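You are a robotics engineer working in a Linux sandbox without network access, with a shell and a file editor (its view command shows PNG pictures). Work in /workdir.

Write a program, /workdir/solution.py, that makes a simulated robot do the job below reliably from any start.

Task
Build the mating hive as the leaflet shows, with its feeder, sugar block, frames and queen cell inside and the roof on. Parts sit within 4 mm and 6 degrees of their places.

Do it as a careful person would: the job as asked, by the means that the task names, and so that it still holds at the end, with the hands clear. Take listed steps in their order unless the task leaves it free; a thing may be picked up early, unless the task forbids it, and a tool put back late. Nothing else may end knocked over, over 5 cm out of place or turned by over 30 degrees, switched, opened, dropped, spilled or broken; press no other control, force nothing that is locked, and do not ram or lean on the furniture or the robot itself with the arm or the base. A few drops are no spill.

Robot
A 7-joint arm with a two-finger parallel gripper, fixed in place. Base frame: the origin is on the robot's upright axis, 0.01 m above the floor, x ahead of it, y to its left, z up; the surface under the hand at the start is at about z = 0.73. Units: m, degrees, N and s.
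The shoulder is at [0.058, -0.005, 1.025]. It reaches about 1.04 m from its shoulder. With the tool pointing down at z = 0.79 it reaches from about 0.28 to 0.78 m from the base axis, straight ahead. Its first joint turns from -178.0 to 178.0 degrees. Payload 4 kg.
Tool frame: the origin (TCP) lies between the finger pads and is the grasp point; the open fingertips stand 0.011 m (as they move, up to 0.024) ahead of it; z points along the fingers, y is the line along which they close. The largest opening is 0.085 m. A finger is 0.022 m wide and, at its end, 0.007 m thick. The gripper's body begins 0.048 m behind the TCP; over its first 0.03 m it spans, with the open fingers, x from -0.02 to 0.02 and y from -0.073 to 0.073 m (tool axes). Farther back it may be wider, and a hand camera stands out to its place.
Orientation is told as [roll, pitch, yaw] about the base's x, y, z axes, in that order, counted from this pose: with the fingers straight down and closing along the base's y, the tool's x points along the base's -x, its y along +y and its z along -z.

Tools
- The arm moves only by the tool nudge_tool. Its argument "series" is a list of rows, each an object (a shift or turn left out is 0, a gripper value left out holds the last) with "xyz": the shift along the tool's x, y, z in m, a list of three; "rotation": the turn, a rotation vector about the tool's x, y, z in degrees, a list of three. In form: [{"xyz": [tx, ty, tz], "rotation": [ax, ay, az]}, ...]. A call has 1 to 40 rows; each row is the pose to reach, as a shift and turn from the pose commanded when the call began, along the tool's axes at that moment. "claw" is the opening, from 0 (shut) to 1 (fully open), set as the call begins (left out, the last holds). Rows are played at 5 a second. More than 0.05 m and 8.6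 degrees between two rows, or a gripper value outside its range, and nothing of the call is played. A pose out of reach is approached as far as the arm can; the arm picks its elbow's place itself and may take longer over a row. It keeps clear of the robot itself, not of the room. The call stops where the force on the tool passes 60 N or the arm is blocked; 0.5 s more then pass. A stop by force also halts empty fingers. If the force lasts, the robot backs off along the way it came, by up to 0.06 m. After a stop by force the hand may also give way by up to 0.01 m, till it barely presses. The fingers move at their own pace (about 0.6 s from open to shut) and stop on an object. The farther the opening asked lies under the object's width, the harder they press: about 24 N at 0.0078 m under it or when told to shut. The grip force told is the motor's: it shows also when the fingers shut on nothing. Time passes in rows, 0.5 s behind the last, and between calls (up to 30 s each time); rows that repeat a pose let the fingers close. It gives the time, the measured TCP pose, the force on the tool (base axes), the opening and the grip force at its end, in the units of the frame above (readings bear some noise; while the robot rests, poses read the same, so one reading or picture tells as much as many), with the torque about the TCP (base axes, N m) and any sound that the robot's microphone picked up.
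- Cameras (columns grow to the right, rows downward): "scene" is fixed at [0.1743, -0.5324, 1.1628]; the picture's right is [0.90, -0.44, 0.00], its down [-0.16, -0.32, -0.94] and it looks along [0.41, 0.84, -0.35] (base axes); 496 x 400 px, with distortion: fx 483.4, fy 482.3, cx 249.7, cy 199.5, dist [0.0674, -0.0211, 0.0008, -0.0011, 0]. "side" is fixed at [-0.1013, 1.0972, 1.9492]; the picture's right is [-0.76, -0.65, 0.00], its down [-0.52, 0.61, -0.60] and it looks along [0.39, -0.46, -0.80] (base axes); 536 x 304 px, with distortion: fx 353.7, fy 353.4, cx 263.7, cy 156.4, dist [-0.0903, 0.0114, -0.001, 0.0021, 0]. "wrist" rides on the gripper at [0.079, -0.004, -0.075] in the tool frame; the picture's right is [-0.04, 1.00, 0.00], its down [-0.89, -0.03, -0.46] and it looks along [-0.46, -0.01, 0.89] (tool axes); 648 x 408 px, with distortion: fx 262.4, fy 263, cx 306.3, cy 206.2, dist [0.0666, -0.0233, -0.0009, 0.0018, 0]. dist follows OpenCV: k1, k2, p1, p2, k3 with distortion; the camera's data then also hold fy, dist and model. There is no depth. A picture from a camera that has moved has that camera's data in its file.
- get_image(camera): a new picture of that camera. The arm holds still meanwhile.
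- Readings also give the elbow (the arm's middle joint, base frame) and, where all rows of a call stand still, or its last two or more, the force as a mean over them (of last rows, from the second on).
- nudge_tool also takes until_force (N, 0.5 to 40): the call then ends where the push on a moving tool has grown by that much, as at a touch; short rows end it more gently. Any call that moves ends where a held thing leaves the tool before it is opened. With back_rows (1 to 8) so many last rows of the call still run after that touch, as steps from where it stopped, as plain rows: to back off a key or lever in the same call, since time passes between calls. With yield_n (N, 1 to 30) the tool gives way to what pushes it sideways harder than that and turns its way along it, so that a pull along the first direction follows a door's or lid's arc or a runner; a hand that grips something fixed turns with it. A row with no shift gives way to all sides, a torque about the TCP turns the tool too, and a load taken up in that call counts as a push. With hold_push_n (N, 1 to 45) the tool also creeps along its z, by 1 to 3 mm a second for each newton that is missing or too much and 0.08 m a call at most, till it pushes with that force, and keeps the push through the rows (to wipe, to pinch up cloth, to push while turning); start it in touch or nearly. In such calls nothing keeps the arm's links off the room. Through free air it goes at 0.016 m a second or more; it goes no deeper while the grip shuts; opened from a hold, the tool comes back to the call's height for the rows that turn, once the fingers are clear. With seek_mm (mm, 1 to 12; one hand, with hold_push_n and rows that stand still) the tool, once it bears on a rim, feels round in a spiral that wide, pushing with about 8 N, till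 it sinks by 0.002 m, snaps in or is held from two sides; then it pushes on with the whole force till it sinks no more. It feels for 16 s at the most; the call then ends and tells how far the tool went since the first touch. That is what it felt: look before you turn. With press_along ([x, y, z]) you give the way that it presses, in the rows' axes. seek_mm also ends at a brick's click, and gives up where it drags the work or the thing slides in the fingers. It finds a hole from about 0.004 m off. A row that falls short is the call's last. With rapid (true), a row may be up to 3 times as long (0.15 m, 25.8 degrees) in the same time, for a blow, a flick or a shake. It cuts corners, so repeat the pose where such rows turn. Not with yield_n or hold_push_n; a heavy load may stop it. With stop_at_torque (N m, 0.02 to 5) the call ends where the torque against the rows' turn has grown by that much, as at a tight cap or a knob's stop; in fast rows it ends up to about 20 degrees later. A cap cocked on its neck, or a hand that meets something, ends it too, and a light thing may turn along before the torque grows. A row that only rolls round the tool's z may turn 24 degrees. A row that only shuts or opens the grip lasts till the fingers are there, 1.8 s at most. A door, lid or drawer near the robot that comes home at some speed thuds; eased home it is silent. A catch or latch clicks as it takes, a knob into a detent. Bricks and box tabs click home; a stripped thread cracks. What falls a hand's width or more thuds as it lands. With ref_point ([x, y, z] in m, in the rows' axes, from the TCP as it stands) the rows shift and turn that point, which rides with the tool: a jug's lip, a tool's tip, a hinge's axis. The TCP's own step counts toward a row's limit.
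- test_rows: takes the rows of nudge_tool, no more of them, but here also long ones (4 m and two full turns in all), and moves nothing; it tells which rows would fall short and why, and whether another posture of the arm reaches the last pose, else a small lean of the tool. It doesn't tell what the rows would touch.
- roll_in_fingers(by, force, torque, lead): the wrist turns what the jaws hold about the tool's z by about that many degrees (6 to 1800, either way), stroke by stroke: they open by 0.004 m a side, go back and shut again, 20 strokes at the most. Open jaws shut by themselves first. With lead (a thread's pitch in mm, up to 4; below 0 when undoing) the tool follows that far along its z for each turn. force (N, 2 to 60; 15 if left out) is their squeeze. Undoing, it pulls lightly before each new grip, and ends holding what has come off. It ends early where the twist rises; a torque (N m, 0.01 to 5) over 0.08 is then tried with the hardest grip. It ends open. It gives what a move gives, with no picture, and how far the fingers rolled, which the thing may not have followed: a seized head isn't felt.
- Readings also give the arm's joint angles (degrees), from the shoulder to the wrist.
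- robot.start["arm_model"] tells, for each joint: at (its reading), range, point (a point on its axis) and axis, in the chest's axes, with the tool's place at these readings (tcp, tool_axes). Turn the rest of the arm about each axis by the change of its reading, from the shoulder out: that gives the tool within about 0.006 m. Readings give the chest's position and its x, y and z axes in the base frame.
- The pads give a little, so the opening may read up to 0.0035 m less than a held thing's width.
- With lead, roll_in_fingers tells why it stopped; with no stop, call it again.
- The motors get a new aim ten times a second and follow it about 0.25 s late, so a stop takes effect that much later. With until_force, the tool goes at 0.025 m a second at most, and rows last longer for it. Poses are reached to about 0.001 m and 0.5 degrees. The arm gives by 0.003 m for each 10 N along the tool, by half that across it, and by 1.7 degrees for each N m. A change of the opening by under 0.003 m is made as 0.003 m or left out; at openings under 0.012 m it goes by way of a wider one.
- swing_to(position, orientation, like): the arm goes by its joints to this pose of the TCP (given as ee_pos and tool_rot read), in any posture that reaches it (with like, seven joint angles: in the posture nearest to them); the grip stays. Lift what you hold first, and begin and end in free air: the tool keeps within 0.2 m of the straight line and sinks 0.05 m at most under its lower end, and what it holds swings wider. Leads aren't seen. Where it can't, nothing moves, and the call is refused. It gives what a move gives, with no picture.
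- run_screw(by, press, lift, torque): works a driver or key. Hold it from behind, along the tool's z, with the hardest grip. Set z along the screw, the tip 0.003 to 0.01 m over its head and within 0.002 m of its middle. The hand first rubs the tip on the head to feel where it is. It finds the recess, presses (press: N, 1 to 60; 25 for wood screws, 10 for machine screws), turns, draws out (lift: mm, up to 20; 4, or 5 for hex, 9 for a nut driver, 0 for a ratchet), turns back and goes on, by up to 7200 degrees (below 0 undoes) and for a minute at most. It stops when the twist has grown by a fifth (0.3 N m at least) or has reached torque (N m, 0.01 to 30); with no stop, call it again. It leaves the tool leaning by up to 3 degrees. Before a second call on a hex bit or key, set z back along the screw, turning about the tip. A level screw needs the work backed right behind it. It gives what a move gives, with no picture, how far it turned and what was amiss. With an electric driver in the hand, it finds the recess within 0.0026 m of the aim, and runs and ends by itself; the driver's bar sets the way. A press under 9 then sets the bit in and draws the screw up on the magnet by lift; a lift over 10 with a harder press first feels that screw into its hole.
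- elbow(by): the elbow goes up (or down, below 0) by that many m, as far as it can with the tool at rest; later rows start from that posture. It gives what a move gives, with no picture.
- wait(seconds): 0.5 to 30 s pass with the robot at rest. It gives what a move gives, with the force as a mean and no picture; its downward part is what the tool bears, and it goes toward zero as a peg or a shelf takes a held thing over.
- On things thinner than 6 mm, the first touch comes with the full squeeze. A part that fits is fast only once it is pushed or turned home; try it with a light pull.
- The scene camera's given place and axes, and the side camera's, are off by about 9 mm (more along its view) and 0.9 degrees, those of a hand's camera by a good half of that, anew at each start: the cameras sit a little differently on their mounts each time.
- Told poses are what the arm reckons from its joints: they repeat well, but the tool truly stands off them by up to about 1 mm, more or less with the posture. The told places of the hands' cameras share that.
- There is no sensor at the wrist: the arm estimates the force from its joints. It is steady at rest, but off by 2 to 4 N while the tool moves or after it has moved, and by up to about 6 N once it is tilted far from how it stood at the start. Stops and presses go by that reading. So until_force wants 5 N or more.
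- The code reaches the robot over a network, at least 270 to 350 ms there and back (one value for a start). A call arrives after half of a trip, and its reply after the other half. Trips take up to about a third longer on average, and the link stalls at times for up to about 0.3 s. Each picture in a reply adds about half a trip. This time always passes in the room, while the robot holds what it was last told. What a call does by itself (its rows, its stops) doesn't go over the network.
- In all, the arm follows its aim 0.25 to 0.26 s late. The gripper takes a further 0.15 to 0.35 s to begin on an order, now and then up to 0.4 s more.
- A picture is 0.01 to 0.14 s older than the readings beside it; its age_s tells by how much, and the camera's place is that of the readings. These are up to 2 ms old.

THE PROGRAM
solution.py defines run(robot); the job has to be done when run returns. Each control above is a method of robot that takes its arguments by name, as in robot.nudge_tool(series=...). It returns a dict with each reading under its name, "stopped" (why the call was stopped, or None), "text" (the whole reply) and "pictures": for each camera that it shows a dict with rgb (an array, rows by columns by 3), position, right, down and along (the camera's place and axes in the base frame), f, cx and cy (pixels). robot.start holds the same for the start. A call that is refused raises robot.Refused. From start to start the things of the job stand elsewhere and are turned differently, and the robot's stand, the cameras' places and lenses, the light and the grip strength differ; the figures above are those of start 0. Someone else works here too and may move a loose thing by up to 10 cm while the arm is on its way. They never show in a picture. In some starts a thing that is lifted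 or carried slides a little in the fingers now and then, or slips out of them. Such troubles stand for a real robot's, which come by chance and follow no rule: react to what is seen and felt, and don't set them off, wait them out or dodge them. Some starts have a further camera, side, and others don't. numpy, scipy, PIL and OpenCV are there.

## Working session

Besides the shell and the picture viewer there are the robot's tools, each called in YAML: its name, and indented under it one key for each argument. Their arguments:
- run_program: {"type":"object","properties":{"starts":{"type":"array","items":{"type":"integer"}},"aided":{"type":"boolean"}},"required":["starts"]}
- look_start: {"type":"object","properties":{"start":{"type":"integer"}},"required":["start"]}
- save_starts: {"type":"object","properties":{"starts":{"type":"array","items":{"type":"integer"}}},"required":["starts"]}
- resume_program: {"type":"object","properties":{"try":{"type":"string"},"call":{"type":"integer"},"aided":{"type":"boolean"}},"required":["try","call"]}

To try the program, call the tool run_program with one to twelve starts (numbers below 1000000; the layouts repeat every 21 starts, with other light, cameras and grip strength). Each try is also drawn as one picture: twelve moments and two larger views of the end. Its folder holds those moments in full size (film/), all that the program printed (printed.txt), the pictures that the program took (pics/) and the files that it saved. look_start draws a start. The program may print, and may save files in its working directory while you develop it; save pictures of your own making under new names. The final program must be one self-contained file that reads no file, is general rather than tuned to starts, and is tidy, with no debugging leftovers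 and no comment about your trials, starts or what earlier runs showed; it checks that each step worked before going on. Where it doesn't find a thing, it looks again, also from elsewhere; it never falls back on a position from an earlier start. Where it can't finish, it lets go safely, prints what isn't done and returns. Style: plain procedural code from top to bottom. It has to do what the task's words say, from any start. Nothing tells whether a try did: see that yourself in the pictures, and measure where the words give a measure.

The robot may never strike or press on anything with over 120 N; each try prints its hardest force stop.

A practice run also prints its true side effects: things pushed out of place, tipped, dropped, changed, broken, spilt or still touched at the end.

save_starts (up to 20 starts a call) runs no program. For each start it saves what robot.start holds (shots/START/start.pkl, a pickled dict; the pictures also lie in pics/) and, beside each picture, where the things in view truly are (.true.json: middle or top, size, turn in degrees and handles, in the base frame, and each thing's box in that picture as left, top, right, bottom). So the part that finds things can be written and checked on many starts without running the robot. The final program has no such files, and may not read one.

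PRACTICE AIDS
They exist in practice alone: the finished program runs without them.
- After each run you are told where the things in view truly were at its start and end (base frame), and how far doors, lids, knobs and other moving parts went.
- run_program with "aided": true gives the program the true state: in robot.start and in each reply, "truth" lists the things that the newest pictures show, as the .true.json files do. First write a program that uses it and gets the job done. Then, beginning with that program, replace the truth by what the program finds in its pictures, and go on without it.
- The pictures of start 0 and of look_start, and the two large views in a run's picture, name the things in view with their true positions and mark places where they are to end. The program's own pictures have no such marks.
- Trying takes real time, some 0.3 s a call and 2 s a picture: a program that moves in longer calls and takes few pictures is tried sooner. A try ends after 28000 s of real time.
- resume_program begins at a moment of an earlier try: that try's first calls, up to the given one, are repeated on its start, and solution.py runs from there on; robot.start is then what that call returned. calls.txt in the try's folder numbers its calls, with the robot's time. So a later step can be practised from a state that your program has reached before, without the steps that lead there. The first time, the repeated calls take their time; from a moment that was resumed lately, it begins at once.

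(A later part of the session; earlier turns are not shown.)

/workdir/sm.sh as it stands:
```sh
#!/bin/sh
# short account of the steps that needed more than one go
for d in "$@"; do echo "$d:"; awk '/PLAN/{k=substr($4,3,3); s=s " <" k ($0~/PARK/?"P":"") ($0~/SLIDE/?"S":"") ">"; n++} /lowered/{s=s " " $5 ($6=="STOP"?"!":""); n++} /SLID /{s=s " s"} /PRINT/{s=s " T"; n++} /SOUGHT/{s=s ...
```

run_program:
  starts: [89,91,92,95,98,100,103,104,107,109,111,115]
  aided: true

```text
start 89: the program ran to its end; ended at 1114 s after 484 calls; force stops 0; side effects: none; picture: runs/020_start89/film.png
truly, at the start (base frame, m): hive floor middle [0.763, -0.027, 0.794], turned 90.0 degrees; notched hive wall middle [0.759, 0.356, 0.791], turned 110.0 degrees; notched hive wall middle [0.801, 0.371, 0.791], turned 110.0 degrees; entrance wall middle [0.621, 0.411, 0.791], turned 110.0 degrees; end wall middle [0.649, 0.336, 0.791], turned 110.0 degrees; comb frame middle [0.635, 0.374, 0.785], turned 110.0 degrees; comb frame middle [0.662, 0.299, 0.785], turned 110.0 degrees; comb frame middle [0.69, 0.224, 0.785], turned 110.0 degrees; queen excluder middle [0.676, 0.261, 0.785], turned 110.0 degrees; hive feeder middle [0.621, -0.137, 0.762], turned -173.0 degrees; sugar block middle [0.918, 0.172, 0.769], turned -121.0 degrees; inner cover middle [0.683, -0.333, 0.744], turned -95.0 degrees; queen cell middle [0.644, 0.134, 0.754], turned -137.0 degrees; feed hole bung middle [0.611, 0.07, 0.771], turned -71.0 degrees; hive roof middle [0.902, -0.372, 0.765], turned -98.0 degrees; plug block middle [0.593, 0.067, 0.75], turned 8.0 degrees
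truly, at the end (base frame, m): hive floor middle [0.763, -0.027, 0.794], turned 90.0 degrees; notched hive wall middle [0.823, -0.011, 0.799], turned 90.0 degrees; notched hive wall middle [0.702, -0.011, 0.799], turned 90.0 degrees; entrance wall middle [0.763, -0.116, 0.799], turned 90.0 degrees; end wall middle [0.763, 0.095, 0.799], turned 90.0 degrees; comb frame middle [0.763, -0.086, 0.805], turned 90.0 degrees; comb frame middle [0.764, -0.015, 0.805], turned 90.0 degrees; comb frame middle [0.764, -0.05, 0.805], turned 90.0 degrees; queen excluder middle [0.764, 0.017, 0.805], turned 90.0 degrees; hive feeder middle [0.764, 0.065, 0.778], turned 90.0 degrees; sugar block middle [0.764, 0.065, 0.789], turned -90.0 degrees; inner cover middle [0.763, -0.011, 0.86], turned 90.0 degrees; queen cell middle [0.763, -0.068, 0.848], turned -97.0 degrees; feed hole bung middle [0.763, 0.061, 0.859], turned -103.0 degrees; hive roof middle [0.763, -0.011, 0.874], turned -90.0 degrees; plug block middle [0.593, 0.067, 0.75], turned 8.0 degrees
The hive is built.
real 1321 cpu 144 pictures 148 sim 1113

start 91: the program ran to its end; ended at 1601 s after 765 calls; force stops 0; side effects: none; picture: runs/020_start91/film.png
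truly, at the start (base frame, m): hive floor middle [0.709, -0.096, 0.793], turned -105.0 degrees; notched hive wall middle [0.803, 0.211, 0.79], turned 79.0 degrees; notched hive wall middle [0.847, 0.202, 0.79], turned 79.0 degrees; entrance wall middle [0.699, 0.252, 0.79], turned 79.0 degrees; end wall middle [0.707, 0.333, 0.79], turned 79.0 degrees; comb frame middle [0.706, 0.291, 0.784], turned 79.0 degrees; comb frame middle [0.691, 0.213, 0.784], turned 79.0 degrees; comb frame middle [0.676, 0.134, 0.784], turned 79.0 degrees; queen excluder middle [0.683, 0.173, 0.784], turned -100.0 degrees; hive feeder middle [0.512, 0.187, 0.761], turned 145.0 degrees; sugar block middle [0.441, -0.003, 0.768], turned -120.0 degrees; inner cover middle [0.45, -0.35, 0.743], turned -89.0 degrees; queen cell middle [0.339, -0.321, 0.753], turned 92.0 degrees; feed hole bung middle [0.433, -0.173, 0.77], turned 62.0 degrees; hive roof middle [0.632, -0.44, 0.765], turned 72.0 degrees
truly, at the end (base frame, m): hive floor middle [0.708, -0.096, 0.793], turned -105.0 degrees; notched hive wall middle [0.647, -0.096, 0.798], turned -105.0 degrees; notched hive wall middle [0.762, -0.127, 0.798], turned -105.0 degrees; entrance wall middle [0.731, -0.01, 0.798], turned 75.0 degrees; end wall middle [0.677, -0.213, 0.798], turned 75.0 degrees; comb frame middle [0.706, -0.109, 0.804], turned 75.0 degrees; comb frame middle [0.723, -0.038, 0.804], turned 76.0 degrees; comb frame middle [0.714, -0.073, 0.804], turned 76.0 degrees; queen excluder middle [0.697, -0.138, 0.804], turned -105.0 degrees; hive feeder middle [0.685, -0.184, 0.777], turned 75.0 degrees; sugar block middle [0.685, -0.184, 0.788], turned -105.0 degrees; inner cover middle [0.704, -0.111, 0.859], turned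 -105.0 degrees; queen cell middle [0.719, -0.056, 0.847], turned -102.0 degrees; feed hole bung middle [0.686, -0.181, 0.858], turned -13.0 degrees; hive roof middle [0.703, -0.111, 0.873], turned 75.0 degrees; plug block middle [0.442, -0.158, 0.749], turned -122.0 degrees
side wall: stopped in row 7: the held thing left the tool; the commanded pose is now the measured one; trying again
side wall: the side wall doesn't go in; trying again
side wall: the side wall can't be placed with this grip; trying again
side wall: stopped in row 6: the held thing left the tool; the commanded pose is now the measured one; trying again
cover: stopped in row 12: the held thing left the tool; the commanded pose is now the measured one; trying again
The hive is built.
real 1889 cpu 222 pictures 220 sim 1600

start 92: the program ran to its end; ended at 1089 s after 494 calls; force stops 0; side effects: none; picture: runs/020_start92/film.png
truly, at the start (base frame, m): hive floor middle [0.561, 0.195, 0.801], turned -163.0 degrees; notched hive wall middle [0.643, 0.463, 0.798], turned 96.0 degrees; notched hive wall middle [0.688, 0.467, 0.798], turned 96.0 degrees; entrance wall middle [0.524, 0.55, 0.798], turned 97.0 degrees; end wall middle [0.532, 0.471, 0.798], turned -84.0 degrees; comb frame middle [0.528, 0.511, 0.791], turned 96.0 degrees; comb frame middle [0.536, 0.431, 0.791], turned -84.0 degrees; comb frame middle [0.545, 0.352, 0.791], turned 96.0 degrees; queen excluder middle [0.54, 0.391, 0.791], turned 96.0 degrees; hive feeder middle [0.397, 0.075, 0.769], turned -3.0 degrees; sugar block middle [0.432, 0.314, 0.776], turned -166.0 degrees; inner cover middle [0.482, -0.286, 0.751], turned -87.0 degrees; queen cell middle [0.421, -0.15, 0.761], turned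 -37.0 degrees; feed hole bung middle [0.442, -0.044, 0.778], turned -93.0 degrees; hive roof middle [0.671, -0.14, 0.772], turned -69.0 degrees; plug block middle [0.458, -0.053, 0.757], turned 152.0 degrees
truly, at the end (base frame, m): hive floor middle [0.561, 0.195, 0.801], turned -163.0 degrees; notched hive wall middle [0.529, 0.247, 0.806], turned -163.0 degrees; notched hive wall middle [0.564, 0.133, 0.806], turned -163.0 degrees; entrance wall middle [0.647, 0.22, 0.806], turned -163.0 degrees; end wall middle [0.446, 0.16, 0.806], turned -163.0 degrees; comb frame middle [0.55, 0.191, 0.811], turned 17.0 degrees; comb frame middle [0.584, 0.201, 0.811], turned -163.0 degrees; comb frame middle [0.619, 0.211, 0.811], turned -163.0 degrees; queen excluder middle [0.52, 0.182, 0.811], turned -164.0 degrees; hive feeder middle [0.474, 0.168, 0.785], turned -163.0 degrees; sugar block middle [0.474, 0.168, 0.796], turned 17.0 degrees; inner cover middle [0.547, 0.19, 0.867], turned -163.0 degrees; queen cell middle [0.601, 0.206, 0.855], turned -51.0 degrees; feed hole bung middle [0.478, 0.17, 0.866], turned -166.0 degrees; hive roof middle [0.546, 0.189, 0.88], turned -163.0 degrees; plug block middle [0.458, -0.053, 0.757], turned 152.0 degrees
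The hive is built.
real 1391 cpu 171 pictures 156 sim 1088

start 95: the program ran to its end; ended at 1087 s after 492 calls; force stops 0; side effects: none; picture: runs/020_start95/film.png
truly, at the start (base frame, m): hive floor middle [0.77, 0.055, 0.796], turned -177.0 degrees; notched hive wall middle [0.673, 0.388, 0.793], turned 98.0 degrees; notched hive wall middle [0.717, 0.394, 0.793], turned 98.0 degrees; entrance wall middle [0.55, 0.471, 0.793], turned 98.0 degrees; end wall middle [0.561, 0.392, 0.793], turned 98.0 degrees; comb frame middle [0.555, 0.432, 0.787], turned 98.0 degrees; comb frame middle [0.567, 0.353, 0.787], turned 98.0 degrees; comb frame middle [0.578, 0.273, 0.787], turned 98.0 degrees; queen excluder middle [0.572, 0.313, 0.787], turned 98.0 degrees; hive feeder middle [0.714, -0.109, 0.764], turned -70.0 degrees; sugar block middle [0.574, -0.072, 0.771], turned 16.0 degrees; inner cover middle [0.608, -0.318, 0.746], turned -89.0 degrees; queen cell middle [0.486, -0.018, 0.756], turned 16.0 degrees; feed hole bung middle [0.552, 0.086, 0.773], turned 122.0 degrees; hive roof middle [0.81, -0.367, 0.767], turned 105.0 degrees; plug block middle [0.534, 0.087, 0.752], turned -3.0 degrees
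truly, at the end (base frame, m): hive floor middle [0.738, 0.047, 0.796], turned 161.0 degrees; notched hive wall middle [0.743, 0.109, 0.801], turned 161.0 degrees; notched hive wall middle [0.704, -0.005, 0.801], turned 161.0 degrees; entrance wall middle [0.823, 0.019, 0.801], turned -19.0 degrees; end wall middle [0.623, 0.086, 0.801], turned -19.0 degrees; comb frame middle [0.795, 0.028, 0.807], turned 161.0 degrees; comb frame middle [0.727, 0.051, 0.807], turned 161.0 degrees; comb frame middle [0.761, 0.039, 0.807], turned 161.0 degrees; queen excluder middle [0.697, 0.062, 0.807], turned 161.0 degrees; hive feeder middle [0.652, 0.075, 0.78], turned -18.0 degrees; sugar block middle [0.652, 0.071, 0.791], turned -18.0 degrees; inner cover middle [0.723, 0.052, 0.862], turned 161.0 degrees; queen cell middle [0.777, 0.033, 0.85], turned 117.0 degrees; feed hole bung middle [0.655, 0.075, 0.861], turned 13.0 degrees; hive roof middle [0.724, 0.051, 0.875], turned 161.0 degrees; plug block middle [0.534, 0.087, 0.752], turned -3.0 degrees
The hive is built.
real 1364 cpu 164 pictures 147 sim 1086

start 98: the program ran to its end; ended at 1986 s after 741 calls; force stops 0; side effects: none; picture: runs/020_start98/film.png
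truly, at the start (base frame, m): hive floor middle [0.617, -0.24, 0.801], turned 169.0 degrees; notched hive wall middle [0.721, -0.005, 0.797], turned 80.0 degrees; notched hive wall middle [0.767, -0.001, 0.797], turned 79.0 degrees; entrance wall middle [0.634, 0.127, 0.797], turned 79.0 degrees; end wall middle [0.619, 0.048, 0.797], turned 79.0 degrees; comb frame middle [0.626, 0.087, 0.791], turned 79.0 degrees; comb frame middle [0.611, 0.009, 0.791], turned 79.0 degrees; comb frame middle [0.596, -0.07, 0.791], turned 79.0 degrees; queen excluder middle [0.604, -0.031, 0.791], turned 79.0 degrees; hive feeder middle [0.41, 0.008, 0.768], turned 42.0 degrees; sugar block middle [0.413, -0.109, 0.775], turned 76.0 degrees; inner cover middle [0.493, -0.524, 0.75], turned -91.0 degrees; queen cell middle [0.379, -0.2, 0.76], turned 73.0 degrees; feed hole bung middle [0.434, -0.232, 0.777], turned 70.0 degrees; hive roof middle [0.684, -0.532, 0.772], turned 80.0 degrees; plug block middle [0.437, -0.214, 0.756], turned -99.0 degrees
truly, at the end (base frame, m): hive floor middle [0.617, -0.24, 0.801], turned 169.0 degrees; notched hive wall middle [0.721, -0.005, 0.797], turned 80.0 degrees; notched hive wall middle [0.767, -0.001, 0.797], turned 79.0 degrees; entrance wall middle [0.634, 0.127, 0.797], turned 79.0 degrees; end wall middle [0.619, 0.048, 0.797], turned 79.0 degrees; comb frame middle [0.626, 0.087, 0.791], turned 79.0 degrees; comb frame middle [0.611, 0.009, 0.791], turned 79.0 degrees; comb frame middle [0.596, -0.07, 0.791], turned 79.0 degrees; queen excluder middle [0.604, -0.031, 0.791], turned 79.0 degrees; hive feeder middle [0.394, -0.014, 0.768], turned 119.0 degrees; sugar block middle [0.413, -0.113, 0.775], turned 77.0 degrees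; inner cover middle [0.493, -0.524, 0.75], turned -91.0 degrees; queen cell middle [0.379, -0.2, 0.76], turned 73.0 degrees; feed hole bung middle [0.434, -0.232, 0.777], turned 70.0 degrees; hive roof middle [0.684, -0.532, 0.772], turned 80.0 degrees; plug block middle [0.437, -0.214, 0.756], turned -99.0 degrees
feeder: the feeder doesn't go in; trying again
feeder: the feeder doesn't go in; trying again
feeder: the feeder doesn't go in; trying again
feeder: the feeder doesn't go in; trying again
feeder: the feeder doesn't go in; trying again
feeder: the feeder can't be placed with this grip; trying again
feeder: the feeder doesn't go in; trying again
feeder: the feeder doesn't go in; trying again
feeder: the feeder doesn't go in; trying again
feeder: the feeder doesn't go in; trying again
feeder: the feeder doesn't go in; trying again
feeder: the feeder can't be placed with this grip; trying again
feeder: the feeder doesn't go in; trying again
feeder: the feeder doesn't go in; trying again
feeder: the feeder doesn't go in; trying again
feeder: the feeder can't be placed with this grip; trying again
Stopped: found no way to build in the feeder. Not built in: feeder, sugar block, end wall, entrance wall, side wall, side wall, frame, frame, frame, excluder, cover, bung, queen cell, roof
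real 2058 cpu 186 pictures 176 sim 1985

start 100: the program ran to its end; ended at 1074 s after 485 calls; force stops 0; side effects: none; picture: runs/020_start100/film.png
truly, at the start (base frame, m): hive floor middle [0.628, -0.073, 0.803], turned -68.0 degrees; notched hive wall middle [0.577, 0.243, 0.8], turned 95.0 degrees; notched hive wall middle [0.622, 0.248, 0.8], turned 95.0 degrees; entrance wall middle [0.466, 0.253, 0.8], turned 95.0 degrees; end wall middle [0.459, 0.333, 0.8], turned -85.0 degrees; comb frame middle [0.462, 0.293, 0.794], turned 95.0 degrees; comb frame middle [0.47, 0.213, 0.794], turned 95.0 degrees; comb frame middle [0.477, 0.133, 0.794], turned 95.0 degrees; queen excluder middle [0.474, 0.173, 0.794], turned -86.0 degrees; hive feeder middle [0.763, -0.007, 0.771], turned -132.0 degrees; sugar block middle [0.484, -0.179, 0.778], turned -5.0 degrees; inner cover middle [0.584, -0.472, 0.753], turned -78.0 degrees; queen cell middle [0.847, -0.179, 0.763], turned -112.0 degrees; feed hole bung middle [0.745, 0.112, 0.78], turned -112.0 degrees; hive roof middle [0.751, -0.433, 0.774], turned -84.0 degrees; hive parts stand middle [0.518, 0.238, 0.757], turned -85.0 degrees
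truly, at the end (base frame, m): hive floor middle [0.628, -0.073, 0.803], turned -68.0 degrees; notched hive wall middle [0.69, -0.064, 0.808], turned -68.0 degrees; notched hive wall middle [0.579, -0.11, 0.808], turned -68.0 degrees; entrance wall middle [0.594, 0.01, 0.808], turned 112.0 degrees; end wall middle [0.675, -0.185, 0.808], turned 112.0 degrees; comb frame middle [0.606, -0.017, 0.814], turned 112.0 degrees; comb frame middle [0.62, -0.05, 0.814], turned 112.0 degrees; comb frame middle [0.633, -0.084, 0.814], turned 112.0 degrees; queen excluder middle [0.646, -0.112, 0.814], turned -67.0 degrees; hive feeder middle [0.663, -0.157, 0.787], turned -68.0 degrees; sugar block middle [0.662, -0.156, 0.798], turned 112.0 degrees; inner cover middle [0.635, -0.087, 0.869], turned -68.0 degrees; queen cell middle [0.613, -0.034, 0.857], turned -149.0 degrees; feed hole bung middle [0.662, -0.153, 0.868], turned 95.0 degrees; hive roof middle [0.635, -0.087, 0.883], turned -68.0 degrees; plug block middle [0.758, 0.125, 0.759], turned -134.0 degrees
sugar block: stopped in row 5: the held thing left the tool; the commanded pose is now the measured one; trying again
roof: the way to the roof isn't as it was; trying again
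roof: something had been moved; trying again
The hive is built.
real 1336 cpu 167 pictures 149 sim 1073

start 103: the program ran to its end; ended at 1024 s after 489 calls; force stops 0; side effects: none; picture: runs/020_start103/film.png
truly, at the start (base frame, m): hive floor middle [0.74, -0.093, 0.807], turned 99.0 degrees; notched hive wall middle [0.815, 0.205, 0.804], turned 87.0 degrees; notched hive wall middle [0.86, 0.203, 0.804], turned 87.0 degrees; entrance wall middle [0.71, 0.31, 0.804], turned 87.0 degrees; end wall middle [0.706, 0.231, 0.804], turned 87.0 degrees; comb frame middle [0.708, 0.271, 0.798], turned 87.0 degrees; comb frame middle [0.704, 0.191, 0.798], turned 87.0 degrees; comb frame middle [0.7, 0.111, 0.798], turned 87.0 degrees; queen excluder middle [0.702, 0.151, 0.798], turned 87.0 degrees; hive feeder middle [0.597, -0.063, 0.775], turned -39.0 degrees; sugar block middle [0.564, 0.095, 0.782], turned -70.0 degrees; inner cover middle [0.483, -0.421, 0.757], turned -99.0 degrees; queen cell middle [0.453, -0.257, 0.767], turned -64.0 degrees; feed hole bung middle [0.546, -0.277, 0.784], turned 21.0 degrees; hive roof middle [0.714, -0.393, 0.778], turned -83.0 degrees; plug block middle [0.547, -0.259, 0.763], turned -92.0 degrees
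truly, at the end (base frame, m): hive floor middle [0.74, -0.093, 0.807], turned 99.0 degrees; notched hive wall middle [0.798, -0.068, 0.812], turned 99.0 degrees; notched hive wall middle [0.678, -0.087, 0.812], turned 99.0 degrees; entrance wall middle [0.754, -0.181, 0.812], turned 99.0 degrees; end wall middle [0.722, 0.027, 0.812], turned 99.0 degrees; comb frame middle [0.749, -0.152, 0.818], turned 99.0 degrees; comb frame middle [0.744, -0.116, 0.818], turned 99.0 degrees; comb frame middle [0.739, -0.081, 0.818], turned 99.0 degrees; queen excluder middle [0.733, -0.05, 0.818], turned 98.0 degrees; hive feeder middle [0.727, -0.002, 0.791], turned 98.0 degrees; sugar block middle [0.727, -0.003, 0.802], turned -81.0 degrees; inner cover middle [0.739, -0.078, 0.873], turned 99.0 degrees; queen cell middle [0.748, -0.134, 0.861], turned -54.0 degrees; feed hole bung middle [0.728, -0.007, 0.872], turned -60.0 degrees; hive roof middle [0.739, -0.077, 0.886], turned -81.0 degrees; hive parts stand middle [0.755, 0.208, 0.761], turned -93.0 degrees
The hive is built.
real 1316 cpu 161 pictures 152 sim 1024

start 104: the program ran to its end; ended at 1013 s after 465 calls; force stops 0; side effects: none; picture: runs/020_start104/film.png
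truly, at the start (base frame, m): hive floor middle [0.619, -0.239, 0.808], turned -110.0 degrees; notched hive wall middle [0.753, 0.071, 0.805], turned 89.0 degrees; notched hive wall middle [0.798, 0.07, 0.805], turned 89.0 degrees; entrance wall middle [0.644, 0.094, 0.805], turned 89.0 degrees; end wall middle [0.646, 0.174, 0.805], turned 89.0 degrees; comb frame middle [0.645, 0.134, 0.798], turned 89.0 degrees; comb frame middle [0.643, 0.054, 0.798], turned 89.0 degrees; comb frame middle [0.641, -0.026, 0.798], turned 89.0 degrees; queen excluder middle [0.642, 0.014, 0.798], turned 89.0 degrees; hive feeder middle [0.418, -0.274, 0.776], turned -15.0 degrees; sugar block middle [0.453, -0.049, 0.783], turned -19.0 degrees; inner cover middle [0.416, -0.514, 0.758], turned -130.0 degrees; queen cell middle [0.734, -0.264, 0.768], turned -117.0 degrees; feed hole bung middle [0.507, -0.152, 0.785], turned -37.0 degrees; hive roof middle [0.644, -0.616, 0.779], turned -108.0 degrees; plug block middle [0.51, -0.135, 0.764], turned -100.0 degrees
truly, at the end (base frame, m): hive floor middle [0.62, -0.239, 0.808], turned -111.0 degrees; notched hive wall middle [0.671, -0.274, 0.813], turned -111.0 degrees; notched hive wall middle [0.559, -0.232, 0.813], turned -111.0 degrees; entrance wall middle [0.651, -0.155, 0.813], turned 69.0 degrees; end wall middle [0.578, -0.352, 0.813], turned 69.0 degrees; comb frame middle [0.642, -0.184, 0.818], turned 70.0 degrees; comb frame middle [0.629, -0.217, 0.818], turned 70.0 degrees; comb frame middle [0.617, -0.25, 0.818], turned 69.0 degrees; queen excluder middle [0.605, -0.28, 0.818], turned 69.0 degrees; hive feeder middle [0.588, -0.326, 0.792], turned -110.0 degrees; sugar block middle [0.588, -0.325, 0.803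], turned -111.0 degrees; inner cover middle [0.616, -0.253, 0.874], turned -111.0 degrees; feed hole bung middle [0.591, -0.321, 0.873], turned -58.0 degrees; hive roof middle [0.615, -0.253, 0.887], turned -111.0 degrees; plug block middle [0.51, -0.135, 0.764], turned -100.0 degrees; hive parts stand middle [0.693, 0.073, 0.762], turned -91.0 degrees
The hive is built.
real 1308 cpu 157 pictures 143 sim 1012

start 107: the program ran to its end; ended at 980 s after 438 calls; force stops 0; side effects: none; picture: runs/020_start107/film.png
truly, at the start (base frame, m): hive floor middle [0.652, -0.083, 0.805], turned 83.0 degrees; notched hive wall middle [0.717, 0.19, 0.802], turned 83.0 degrees; notched hive wall middle [0.762, 0.184, 0.802], turned -96.0 degrees; entrance wall middle [0.611, 0.223, 0.802], turned 83.0 degrees; end wall middle [0.621, 0.302, 0.802], turned 83.0 degrees; comb frame middle [0.616, 0.263, 0.796], turned 83.0 degrees; comb frame middle [0.606, 0.183, 0.796], turned 83.0 degrees; comb frame middle [0.596, 0.104, 0.796], turned 83.0 degrees; queen excluder middle [0.601, 0.144, 0.796], turned -99.0 degrees; hive feeder middle [0.472, -0.057, 0.773], turned -103.0 degrees; sugar block middle [0.411, -0.135, 0.78], turned -2.0 degrees; inner cover middle [0.48, -0.406, 0.755], turned 92.0 degrees; queen cell middle [0.447, 0.046, 0.765], turned -39.0 degrees; feed hole bung middle [0.491, -0.254, 0.782], turned -103.0 degrees; hive roof middle [0.67, -0.463, 0.776], turned -81.0 degrees; hive parts stand middle [0.658, 0.197, 0.759], turned -97.0 degrees
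truly, at the end (base frame, m): hive floor middle [0.651, -0.084, 0.805], turned 82.0 degrees; notched hive wall middle [0.713, -0.076, 0.81], turned 82.0 degrees; notched hive wall middle [0.594, -0.06, 0.81], turned 82.0 degrees; entrance wall middle [0.64, -0.173, 0.81], turned 82.0 degrees; end wall middle [0.667, 0.036, 0.81], turned 82.0 degrees; comb frame middle [0.643, -0.142, 0.816], turned 83.0 degrees; comb frame middle [0.648, -0.107, 0.816], turned 82.0 degrees; comb frame middle [0.653, -0.071, 0.816], turned 82.0 degrees; queen excluder middle [0.657, -0.039, 0.816], turned -98.0 degrees; hive feeder middle [0.663, 0.007, 0.789], turned -98.0 degrees; sugar block middle [0.663, 0.007, 0.8], turned 82.0 degrees; inner cover middle [0.654, -0.068, 0.871], turned 82.0 degrees; queen cell middle [0.646, -0.126, 0.859], turned 43.0 degrees; feed hole bung middle [0.664, 0.003, 0.87], turned 160.0 degrees; hive roof middle [0.654, -0.069, 0.884], turned -98.0 degrees; plug block middle [0.488, -0.236, 0.761], turned -83.0 degrees
The hive is built.
real 1230 cpu 143 pictures 136 sim 979

start 109: the program ran to its end; ended at 1009 s after 454 calls; force stops 0; side effects: none; picture: runs/020_start109/film.png
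truly, at the start (base frame, m): hive floor middle [0.623, 0.014, 0.807], turned -82.0 degrees; notched hive wall middle [0.536, 0.375, 0.804], turned 151.0 degrees; notched hive wall middle [0.539, 0.429, 0.804], turned 144.0 degrees; entrance wall middle [0.458, 0.32, 0.804], turned 147.0 degrees; end wall middle [0.392, 0.364, 0.804], turned 147.0 degrees; comb frame middle [0.425, 0.342, 0.798], turned 147.0 degrees; comb frame middle [0.492, 0.298, 0.798], turned 147.0 degrees; comb frame middle [0.558, 0.254, 0.798], turned 147.0 degrees; queen excluder middle [0.525, 0.276, 0.798], turned 147.0 degrees; hive feeder middle [0.512, -0.075, 0.775], turned 4.0 degrees; sugar block middle [0.727, 0.079, 0.782], turned -161.0 degrees; inner cover middle [0.518, -0.255, 0.757], turned 109.0 degrees; queen cell middle [0.449, -0.011, 0.767], turned -16.0 degrees; feed hole bung middle [0.438, 0.068, 0.784], turned 13.0 degrees; hive roof middle [0.763, -0.28, 0.779], turned 119.0 degrees; plug block middle [0.42, 0.068, 0.763], turned -2.0 degrees
truly, at the end (base frame, m): hive floor middle [0.623, 0.014, 0.807], turned -82.0 degrees; notched hive wall middle [0.566, -0.01, 0.812], turned -82.0 degrees; notched hive wall middle [0.685, 0.007, 0.812], turned -82.0 degrees; entrance wall middle [0.611, 0.101, 0.812], turned 98.0 degrees; end wall middle [0.641, -0.106, 0.812], turned 98.0 degrees; comb frame middle [0.616, 0.073, 0.818], turned 98.0 degrees; comb frame middle [0.625, 0.002, 0.818], turned 98.0 degrees; comb frame middle [0.62, 0.036, 0.818], turned 98.0 degrees; queen excluder middle [0.63, -0.029, 0.818], turned 98.0 degrees; hive feeder middle [0.637, -0.077, 0.791], turned 98.0 degrees; sugar block middle [0.637, -0.078, 0.802], turned 98.0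 degrees; inner cover middle [0.626, -0.002, 0.873], turned -82.0 degrees; queen cell middle [0.618, 0.054, 0.861], turned -8.0 degrees; feed hole bung middle [0.637, -0.073, 0.872], turned -129.0 degrees; hive roof middle [0.627, -0.002, 0.887], turned -82.0 degrees; leaflet middle [0.889, 0.162, 0.879], turned -83.0 degrees
The hive is built.
real 1268 cpu 142 pictures 140 sim 1008

start 111: the program ran to its end; ended at 986 s after 454 calls; force stops 0; side effects: none; picture: runs/020_start111/film.png
truly, at the start (base frame, m): hive floor middle [0.409, 0.405, 0.804], turned -25.0 degrees; notched hive wall middle [0.198, 0.643, 0.801], turned 145.0 degrees; notched hive wall middle [0.224, 0.68, 0.801], turned 145.0 degrees; entrance wall middle [0.053, 0.609, 0.801], turned -35.0 degrees; end wall middle [0.119, 0.564, 0.801], turned -35.0 degrees; comb frame middle [0.086, 0.586, 0.795], turned 145.0 degrees; comb frame middle [0.152, 0.541, 0.795], turned 145.0 degrees; comb frame middle [0.218, 0.495, 0.795], turned 145.0 degrees; queen excluder middle [0.185, 0.518, 0.795], turned 145.0 degrees; hive feeder middle [0.46, 0.522, 0.772], turned 66.0 degrees; sugar block middle [0.234, 0.307, 0.779], turned 127.0 degrees; inner cover middle [0.597, 0.108, 0.754], turned -32.0 degrees; queen cell middle [0.636, 0.487, 0.764], turned -89.0 degrees; feed hole bung middle [0.382, 0.204, 0.781], turned -139.0 degrees; hive roof middle [0.822, 0.279, 0.775], turned 70.0 degrees; plug block middle [0.37, 0.217, 0.76], turned -47.0 degrees
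truly, at the end (base frame, m): hive floor middle [0.408, 0.405, 0.804], turned -26.0 degrees; notched hive wall middle [0.448, 0.452, 0.809], turned -26.0 degrees; notched hive wall middle [0.396, 0.344, 0.809], turned -26.0 degrees; entrance wall middle [0.328, 0.443, 0.809], turned -26.0 degrees; end wall middle [0.517, 0.353, 0.809], turned -26.0 degrees; comb frame middle [0.354, 0.431, 0.815], turned 154.0 degrees; comb frame middle [0.386, 0.414, 0.815], turned 155.0 degrees; comb frame middle [0.419, 0.398, 0.815], turned 154.0 degrees; queen excluder middle [0.447, 0.386, 0.815], turned 154.0 degrees; hive feeder middle [0.491, 0.365, 0.788], turned 154.0 degrees; sugar block middle [0.491, 0.364, 0.799], turned 154.0 degrees; inner cover middle [0.422, 0.399, 0.87], turned -26.0 degrees; queen cell middle [0.37, 0.424, 0.858], turned -25.0 degrees; feed hole bung middle [0.488, 0.369, 0.869], turned 45.0 degrees; hive roof middle [0.423, 0.398, 0.883], turned 155.0 degrees; plug block middle [0.37, 0.217, 0.76], turned -47.0 degrees
The hive is built.
real 1277 cpu 150 pictures 140 sim 985

start 115: the program ran to its end; ended at 1428 s after 600 calls; force stops 0; side effects: none; picture: runs/020_start115/film.png
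truly, at the start (base frame, m): hive floor middle [0.686, -0.102, 0.797], turned -101.0 degrees; notched hive wall middle [0.714, 0.239, 0.794], turned 78.0 degrees; notched hive wall middle [0.78, 0.216, 0.794], turned 80.0 degrees; entrance wall middle [0.645, 0.343, 0.794], turned -100.0 degrees; end wall middle [0.631, 0.264, 0.794], turned -100.0 degrees; comb frame middle [0.638, 0.304, 0.788], turned 80.0 degrees; comb frame middle [0.624, 0.225, 0.788], turned 80.0 degrees; comb frame middle [0.609, 0.146, 0.788], turned 80.0 degrees; queen excluder middle [0.616, 0.186, 0.788], turned 79.0 degrees; hive feeder middle [0.49, 0.09, 0.765], turned -14.0 degrees; sugar block middle [0.557, -0.006, 0.772], turned -1.0 degrees; inner cover middle [0.559, -0.391, 0.747], turned 76.0 degrees; queen cell middle [0.82, -0.099, 0.757], turned -29.0 degrees; feed hole bung middle [0.529, -0.196, 0.774], turned -80.0 degrees; hive roof middle [0.816, -0.464, 0.769], turned -134.0 degrees; hive parts stand middle [0.676, 0.235, 0.751], turned -100.0 degrees
truly, at the end (base frame, m): hive floor middle [0.692, -0.091, 0.797], turned -101.0 degrees; notched hive wall middle [0.748, -0.118, 0.802], turned -101.0 degrees; notched hive wall middle [0.63, -0.095, 0.802], turned -101.0 degrees; entrance wall middle [0.708, -0.003, 0.802], turned -101.0 degrees; end wall middle [0.669, -0.21, 0.802], turned -101.0 degrees; comb frame middle [0.704, -0.033, 0.808], turned 79.0 degrees; comb frame middle [0.696, -0.069, 0.808], turned 79.0 degrees; comb frame middle [0.69, -0.103, 0.808], turned -101.0 degrees; queen excluder middle [0.684, -0.134, 0.808], turned 79.0 degrees; hive feeder middle [0.675, -0.181, 0.781], turned -102.0 degrees; sugar block middle [0.674, -0.181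, 0.792], turned -101.0 degrees; inner cover middle [0.689, -0.107, 0.863], turned -101.0 degrees; queen cell middle [0.701, -0.05, 0.851], turned -130.0 degrees; feed hole bung middle [0.675, -0.177, 0.863], turned -1.0 degrees; hive roof middle [0.687, -0.107, 0.877], turned -101.0 degrees; plug block middle [0.537, -0.18, 0.753], turned -117.0 degrees
side wall: stopped in row 5: the held thing left the tool; the commanded pose is now the measured one; trying again
frame: stopped in row 4: the held thing left the tool; the commanded pose is now the measured one; trying again
frame: something had been moved; trying again
cover: stopped in row 8: the held thing left the tool; the commanded pose is now the measured one; trying again
The hive is built.
real 1633 cpu 259 pictures 179 sim 1428
```

```bash
cd /workdir && ls && wc -l src/*.py && ./sm.sh runs/020* | cut -c1-200 | head -80
```

```text
__pycache__
aid.py
c1.py
cal.pkl
ct.py
d1.py
dev.py
e1.py
ed.py
ex1.py
ex2.py
ex3.py
ex4.py
ex_lib.py
fake.py
fit0.py
fit1.py
fit2.py
g1.py
g2.py
g3.py
hs.py
kin.py
lab.py
lay.py
lb.py
leaf.pkl
lg.py
lib0.py
ln.py
ln2.py
ln3.py
mk.sh
ng.sh
p1.py
p2.py
p3.py
p4.py
p5.py
p6.py
pics
rect.py
runs
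shots
sl.py
sm.sh
solution.py
src
st.py
start0
t.py
t1.py
t2.py
tl.py
v
vt.py
vw.py
   79 src/a_geom.py
  144 src/b_models.py
  427 src/c_vision.py
  227 src/d_motion.py
  288 src/e_plan.py
  175 src/f_look.py
  226 src/g_find.py
  314 src/h_job.py
 1880 total
runs/020_start100:
  102  <sug> T SK <sug> 42.5 0.2
  441  <que> 15.7 6.9! 15.1 -1.5
  485  <roo> T <roo> T <roo> 7.0 1.3!
runs/020_start103:
  457  <que> s 15.2 7.0! 15.5 6.1! 14.5 s 6.5! 15.1 6.0! 14.9 -1.9
runs/020_start104:
  234  <sidP> 87.7 0.9 <sid> 86.4 0.0
runs/020_start107:
runs/020_start109:
  393  <bun> 5.1! 5.1! 4.2 3.8
runs/020_start111:
  223  <sid> 84.8 42.4! 85.0 -0.3
runs/020_start115:
  221  <sidP> 86.1 -0.3 <sid> T SK <sid> 86.2 1.4
  329  <fra> T SK <fra> 75.4 -0.3
  402  <fraP> 1.5 -1.0 <fraP> 10.3 0.2 <fra> T <fra> 75.6 0.3
  480  <cov> T SK <cov> s 2.4 0.5
  568  <queS> <queS> <que> 15.7 s -0.6
runs/020_start89:
  101  <sugP> 1.6 0.2 <sug> 41.3 0.9
  390  <covP> 1.6 -0.7 <cov> 1.8 -0.1
runs/020_start91:
  248  <sidP> 86.9 s 0.6! <sidP> 86.8 -0.7 <sid> T SK <sid> 85.8 s 0.4
  516  <sid> s 88.4 81.0! 86.3 s 88.3! 86.3 73.0! s 86.3 80.9! 86.4 65.8! s 114.5 T T 88.7 83.5! 87.8 s 63.9! 86.7 39.2! s 87.2 26.8! 87.1 s 21.8! 86.6 -0.3 T SK <sid> 87.4 0.2
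  671  <cov> T SK <cov> s 2.3 -0.1
runs/020_start92:
  462  <que> 15.2 8.1! 14.8 8.4! s 14.1 7.2! 15.1 7.6! 15.4 7.2! 15.9 -0.1
runs/020_start95:
  156  <entS> <ent> 86.7 1.5
  234  <sidS> <sid> 85.6 0.5!
  271  <fraS> <fra> 76.2 0.0
  309  <fra> 76.4 9.3! 76.1 -0.1
runs/020_start98:
  END  <feeP> T 1.2 -0.3! <feeP> T 0.6 -0.4 <feeP> T s 1.4 -0.5 <feeP> T s s 6.7! <feeP> T s s 7.1! <feeP> s 22.3! 22.2! s 22.9! T s 6.9! <feeP> T 1.0 -0.3 <feeP> T s 11.9! 11.2! s 12.7! 12.2! 12.1! 1
```

```bash
cd /workdir && head -c 7000 runs/020_start98/trace.txt
```

```text
  13   27.4  floor 0.86/349/0.96
  26   70.8 CAL 72 76 83 79 45 81 80 81 82 82 discord 0.7 [-1.9  1.3 -9.0 -0.2 -0.0  0.2] z 0.7399
  26   70.8  guesses roof 0.97 0.16 0.15 0.15 0.12
  26   70.8  guesses cover 0.83 0.66 0.59 0.59 0.13
  26   70.8  guesses leaflet 0.75 0.45 0.39 0.38
  26   70.8  guesses full stand 0.74 0.34 0.28 0.25
  26   70.8  guesses side wall 0.84 0.77 0.76 0.64 0.56
  26   70.8  guesses side wall 0.78 0.78 0.57 0.57 0.09
  26   70.8  guesses entrance wall 0.87 0.87 0.87 0.87 0.87
  26   70.8  guesses end wall 0.86 0.86 0.86 0.37 0.37
  26   70.8  guesses feeder 0.81 0.81 0.28 0.28 0.16
  26   70.8  guesses sugar block 0.57 0.41 0.32 0.32 0.14
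  26   70.8  guesses plug block 0.90 0.90 0.43 0.21
  26   70.8  guesses bung 0.73 0.72 0.06
  26   70.8  guesses queen cell 0.72 0.06 0.05
  26   70.8 KNOWN 18 [] feeder [ 0.2  0.4 59.6 -0.3] sugar block [ 441.0 -239.5    0.8  -87.9]
  26   70.8 PLAN ('feeder', 75.5, 0, 16) cost 52.3 width 47.2 tilt 160 PARK q [-45.4  55.4  -2.8  41.0 -20.1  92.1 150.8]
  30  110.4   confirm feeder 0.97/80/1.00 [ 0.0 -0.1 -0.2  0.0  0.0 -0.3] pic 11
  33  117.7   track feeder 0.99/91/1.00 [-0.0  0.1  0.4 -0.0 -0.0  0.0] pic 12
  35  125.5  closed 46.7 of 47.2 F [0.5 1.4 1.4]
  36  125.5   gripped feeder 0.94/74/1.00 [ 0.5 -0.2  0.2 -0.0  0.1  0.1] pic 13
  55  189.3 PRINT feeder: the feeder doesn't go in; trying again
  59  203.9   grip 73 0.92 0.92 0.94  pic 14
  59  203.9  aim [ 0.0 -0.1 -0.0  0.0 -0.0 -0.0] arm [ 0.8  0.1  0.1 -0.1 -0.1 -0.2] F [-0.1  1.8 -0.9]
  62  209.1   grip 73 0.93 0.94 0.95  pic 15
  62  209.1  lowered, left 1.2 free [ 0.0  0.0 -1.1 -0.1 -0.1 -0.2] arm [ 0.5  0.1 -0.1 -0.1 -0.1 -0.2] F [1.1 0.3 0.1]
  64  211.6   grip 73 0.93 0.95 0.95  pic 16
  64  211.6  lowered, left -0.3 STOP [ 0.1  0.2  0.4  0.0  0.1 -0.3] arm [ 0.6  0.2 -0.0  0.0  0.1 -0.3] F [1.3 0.9 0.4]
  66  217.3 PLAN ('feeder', 75.5, 0, 16) cost 52.6 width 47.2 tilt 160 PARK q [-18.9  26.9 -12.2 101.7  -8.2  67.7 -36.2]
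  69  223.0   confirm feeder 0.98/80/1.00 [-0.2 -0.2 -0.3  0.0  0.0 -0.4] pic 17
  72  230.2   track feeder 0.99/91/1.00 [ 0.1 -0.0  0.2 -0.0  0.0 -0.0] pic 18
  74  238.2  closed 46.7 of 47.2 F [0.7 0.2 0.8]
  75  238.2   gripped feeder 0.94/74/1.00 [-0.2 -0.0  0.3 -0.0  0.0  0.0] pic 19
  93  299.4 PRINT feeder: the feeder doesn't go in; trying again
  97  314.2   grip 73 0.93 0.94 0.94  pic 20
  97  314.2  aim [ 0.0 -0.1 -0.0  0.0 -0.0  0.0] arm [-0.2 -0.4  0.5 -0.1 -0.0  0.3] F [ 0.8 -0.5 -0.4]
 100  319.5   grip 73 0.95 0.95 0.96  pic 21
 100  319.5  lowered, left 0.6 free [-0.2 -0.2 -0.4 -0.2 -0.0  0.3] arm [-0.4 -0.4  0.6 -0.2 -0.0  0.3] F [-0.2  0.8 -0.3]
 102  321.6   grip 73 0.97 0.97 0.97  pic 22
 102  321.6  lowered, left -0.4 free [ 0.4 -0.0  0.4 -0.1  0.1  0.2] arm [ 0.2 -0.3 -1.5 -0.1  0.1  0.2] F [-1.0 -0.3  3.5]
 104  327.6 PLAN ('feeder', 75.5, 0, 16) cost 53.0 width 47.2 tilt 160 PARK q [-15.4  26.3  -7.5 102.2 -10.1  67.6 -34.5]
 107  333.3   confirm feeder 0.99/80/1.00 [ 0.1 -0.2 -0.6  0.0  0.0  0.2] pic 23
 110  340.5   track feeder 0.99/91/1.00 [ 0.2  0.1  0.5 -0.0 -0.0  0.0] pic 24
 112  348.3  closed 46.7 of 47.2 F [-0.4  1.5  0.3]
 113  348.3   gripped feeder 0.97/75/1.00 [-0.6 -0.0  0.4 -0.0  0.0  0.2] pic 25
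 131  407.9 PRINT feeder: the feeder doesn't go in; trying again
 135  422.3   grip 74 0.26 0.14 0.91 SLID 2 [-2.2  0.8  1.6 -0.2 -1.6  0.1] pic 26
 135  422.3  aim [-0.0  3.3 -0.6 -1.6  0.1  0.1] arm [ 0.6 -0.2  0.4  0.3  0.0  0.2] F [ 1.7  0.1 -0.3]
 137  423.9   grip 69 0.93 0.93 0.93  pic 27
 137  423.9  aim [-0.0  0.1 -0.0  0.0  0.0  0.0] arm [ 0.7  0.2 -0.1  0.1  0.0  0.0] F [ 1.4  0.4 -1.1]
 140  429.2   grip 69 0.94 0.94 0.93  pic 28
 140  429.2  lowered, left 1.4 free [-0.2 -0.1 -1.2  0.2  0.0  0.1] arm [ 0.2 -0.1 -0.2  0.2  0.0  0.1] F [-0.5 -0.2 -3.1]
 142  431.2   grip 69 0.94 0.94 0.94  pic 29
 142  431.2  lowered, left -0.5 free [0.1 0.1 0.6 0.1 0.1 0.1] arm [ 0.5  0.2 -1.4  0.1  0.1  0.1] F [-1.1  0.5  2.9]
 144  437.0 PLAN ('feeder', 75.5, 0, 16) cost 52.9 width 47.2 tilt 160 PARK q [-13.0  25.5  -4.4 102.6 -10.6  66.9 -33.7]
 147  442.8   confirm feeder 0.98/80/1.00 [-0.2 -0.3 -0.4  0.0  0.0  0.0] pic 30
 150  450.0   track feeder 0.99/91/1.00 [ 0.0  0.2  0.6 -0.0 -0.0 -0.0] pic 31
 152  458.1  closed 46.7 of 47.2 F [-0.9  1.3 -0.4]
 153  458.1   gripped feeder 0.94/74/1.00 [-0.4 -0.1  0.3 -0.0 -0.0  0.1] pic 32
 171  516.9 PRINT feeder: the feeder doesn't go in; trying again
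 175  531.2   grip 73 0.08 0.15 0.45 SLID 2 [-0.6  0.1 -2.6 -0.3 -7.9  0.0] pic 33
 175  531.2  aim [-0.1  2.0  1.3 -7.9  0.2  0.1] arm [ 0.4  0.0  0.2  0.0  0.0 -0.3] F [1.3 0.9 0.9]
 177  533.5   grip 70 0.46 0.45 0.66  pic 34
 177  533.5  aim [-0.1  0.0 -0.1  0.0  0.0  0.0] arm [ 0.2 -0.3 -0.5 -0.2 -0.0 -0.3] F [-1.3 -0.3 -0.7]
 179  538.8 met False [0.0 0.0 5.3] [-1.0  1.8 -0.7]
 180  538.8   grip 70 0.45 0.46 0.85 SLID 2 [-3.6  0.1  4.2  0.1  5.0  0.0] pic 35
 180  538.8  lowered, left 6.7 STOP [-0.2 -3.7 -3.4 -4.6  0.0 -0.2] arm [ 0.1  0.3  0.0  0.4 -0.1 -0.3] F [-1.0  1.8 -0.7]
 182  544.5 PLAN ('feeder', 75.5, 0, 16) cost 52.8 width 47.2 tilt 160 PARK q [ -6.1  21.4   0.8 107.1  -9.4  60.9 -35.6]
 185  550.2   confirm feeder 0.99/79/1.00 [-0.3 -4.9 -0.1  0.0  0.0 -0.1] pic 36
 188  557.5   track feeder 0.99/92/1.00 [ 0.0 -0.0  0.0 -0.0 -0.0 -0.0] pic 37
 190  565.1  closed 46.7 of 47.2 F [-0.2 -0.7  0.1]
 191  565.1   gripped feeder 0.95/75/1.00 [ 0.3 -0.0  0.2 -0.0  0.0 -0.1] pic 38
 209  624.9 PRINT feeder: the feeder doesn't go in; trying again
 213  639.2   grip 75 0.06 0.09 0.45 SLID 2 [-0.5 -0.1 -3.2 -0.2 -9.0 -0.1] pic 39
 213  639.2  aim [-0.1  2.3  2.0 -9.0  0.1  0.2] arm [ 0.1 -0.1  0.4  0.1 -0.1  0.1] F [-0.2  0.9  1.5]
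 215  641.7   grip 71 0.44 0.44 0.61  pic 40
 215  641.7  aim [-0.0  0.0 -0.1  0.0  0.0  0.0] arm [ 0.2 -0.3 -0.3  0.1  0.0 -0.1] F [ 0.6 -0.1  0.0]
 217  646.9 met False [0.0 0.0 5.8] [0.1 0.2 1.3]
 218  646.9   grip 71 0.44 0.44 0.78 SLID 2 [-3.8  0.0  4.3 -0.0  5.1 -0.0] pic 41
 218  646.9  lowered, left 7.1 STOP [ 0.4 -3.6 -3.6 -4.9 -0.0 -0.0] arm [ 0.5  0.5  0.0  0.2  0.0 -0.0] F [0.1 0.2 1.3]
 220  652.4 PLAN ('feeder', 75.5, 0, 16) cost 56.5 width 47.2 tilt 150 PARK q [ -2.6  20.5   4.4 108.4 -10.5  60.1 -35.0]
 223  658.9   confirm feeder 0.99/76/1.00 [ 0.0 -3.2 -0.3 -0.0  0.0 -0.4] pic 42
 226  666.7   track feeder 0.99/87/0.95 [-0.1 -0.0  0.3 -0.0  0.0  0.0] pic 43
 228  674.5  closed 46.7 of 47.2 F [ 0.4  1.5 -0.3]
 229  674.5   gripped feeder 0.86/75/0.86 [-0.2 -0.2  0.5 -0.0 -0.1 -0.0] pic 44
 234  693.9   grip 75 0.28 0.65 0.73 SLID 1 [ 3.4 -0.0  6.1  0.0 -0.2  0.0] pic 45
 234  693.9  aim [-0.0  0.8 -7.1 -0.2  0.0 -0.0] arm [ 0.1 -0.3 -0.2  0.1  0.0  0.1] F [ 0.6  1.3 -1.6]
 236  695.8   grip 74 0.69 0.70 0.72  pic 46
 236  695.8  aim [-0.0  0.1 -0.2 -0.0  0.0  0.0] arm [-0.0 -0.0  0.2  0.1  0.1 -0.2] F [-0.6  1.0 -1.5]
 237  698.1 met False [-0.0  0.3  8.2] [0.1 0.5 0.3]
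 238  698.1   grip 73 0.70 0.71 0.72  pic 47
 238  698.1  lowered, left 22.3 ST
```

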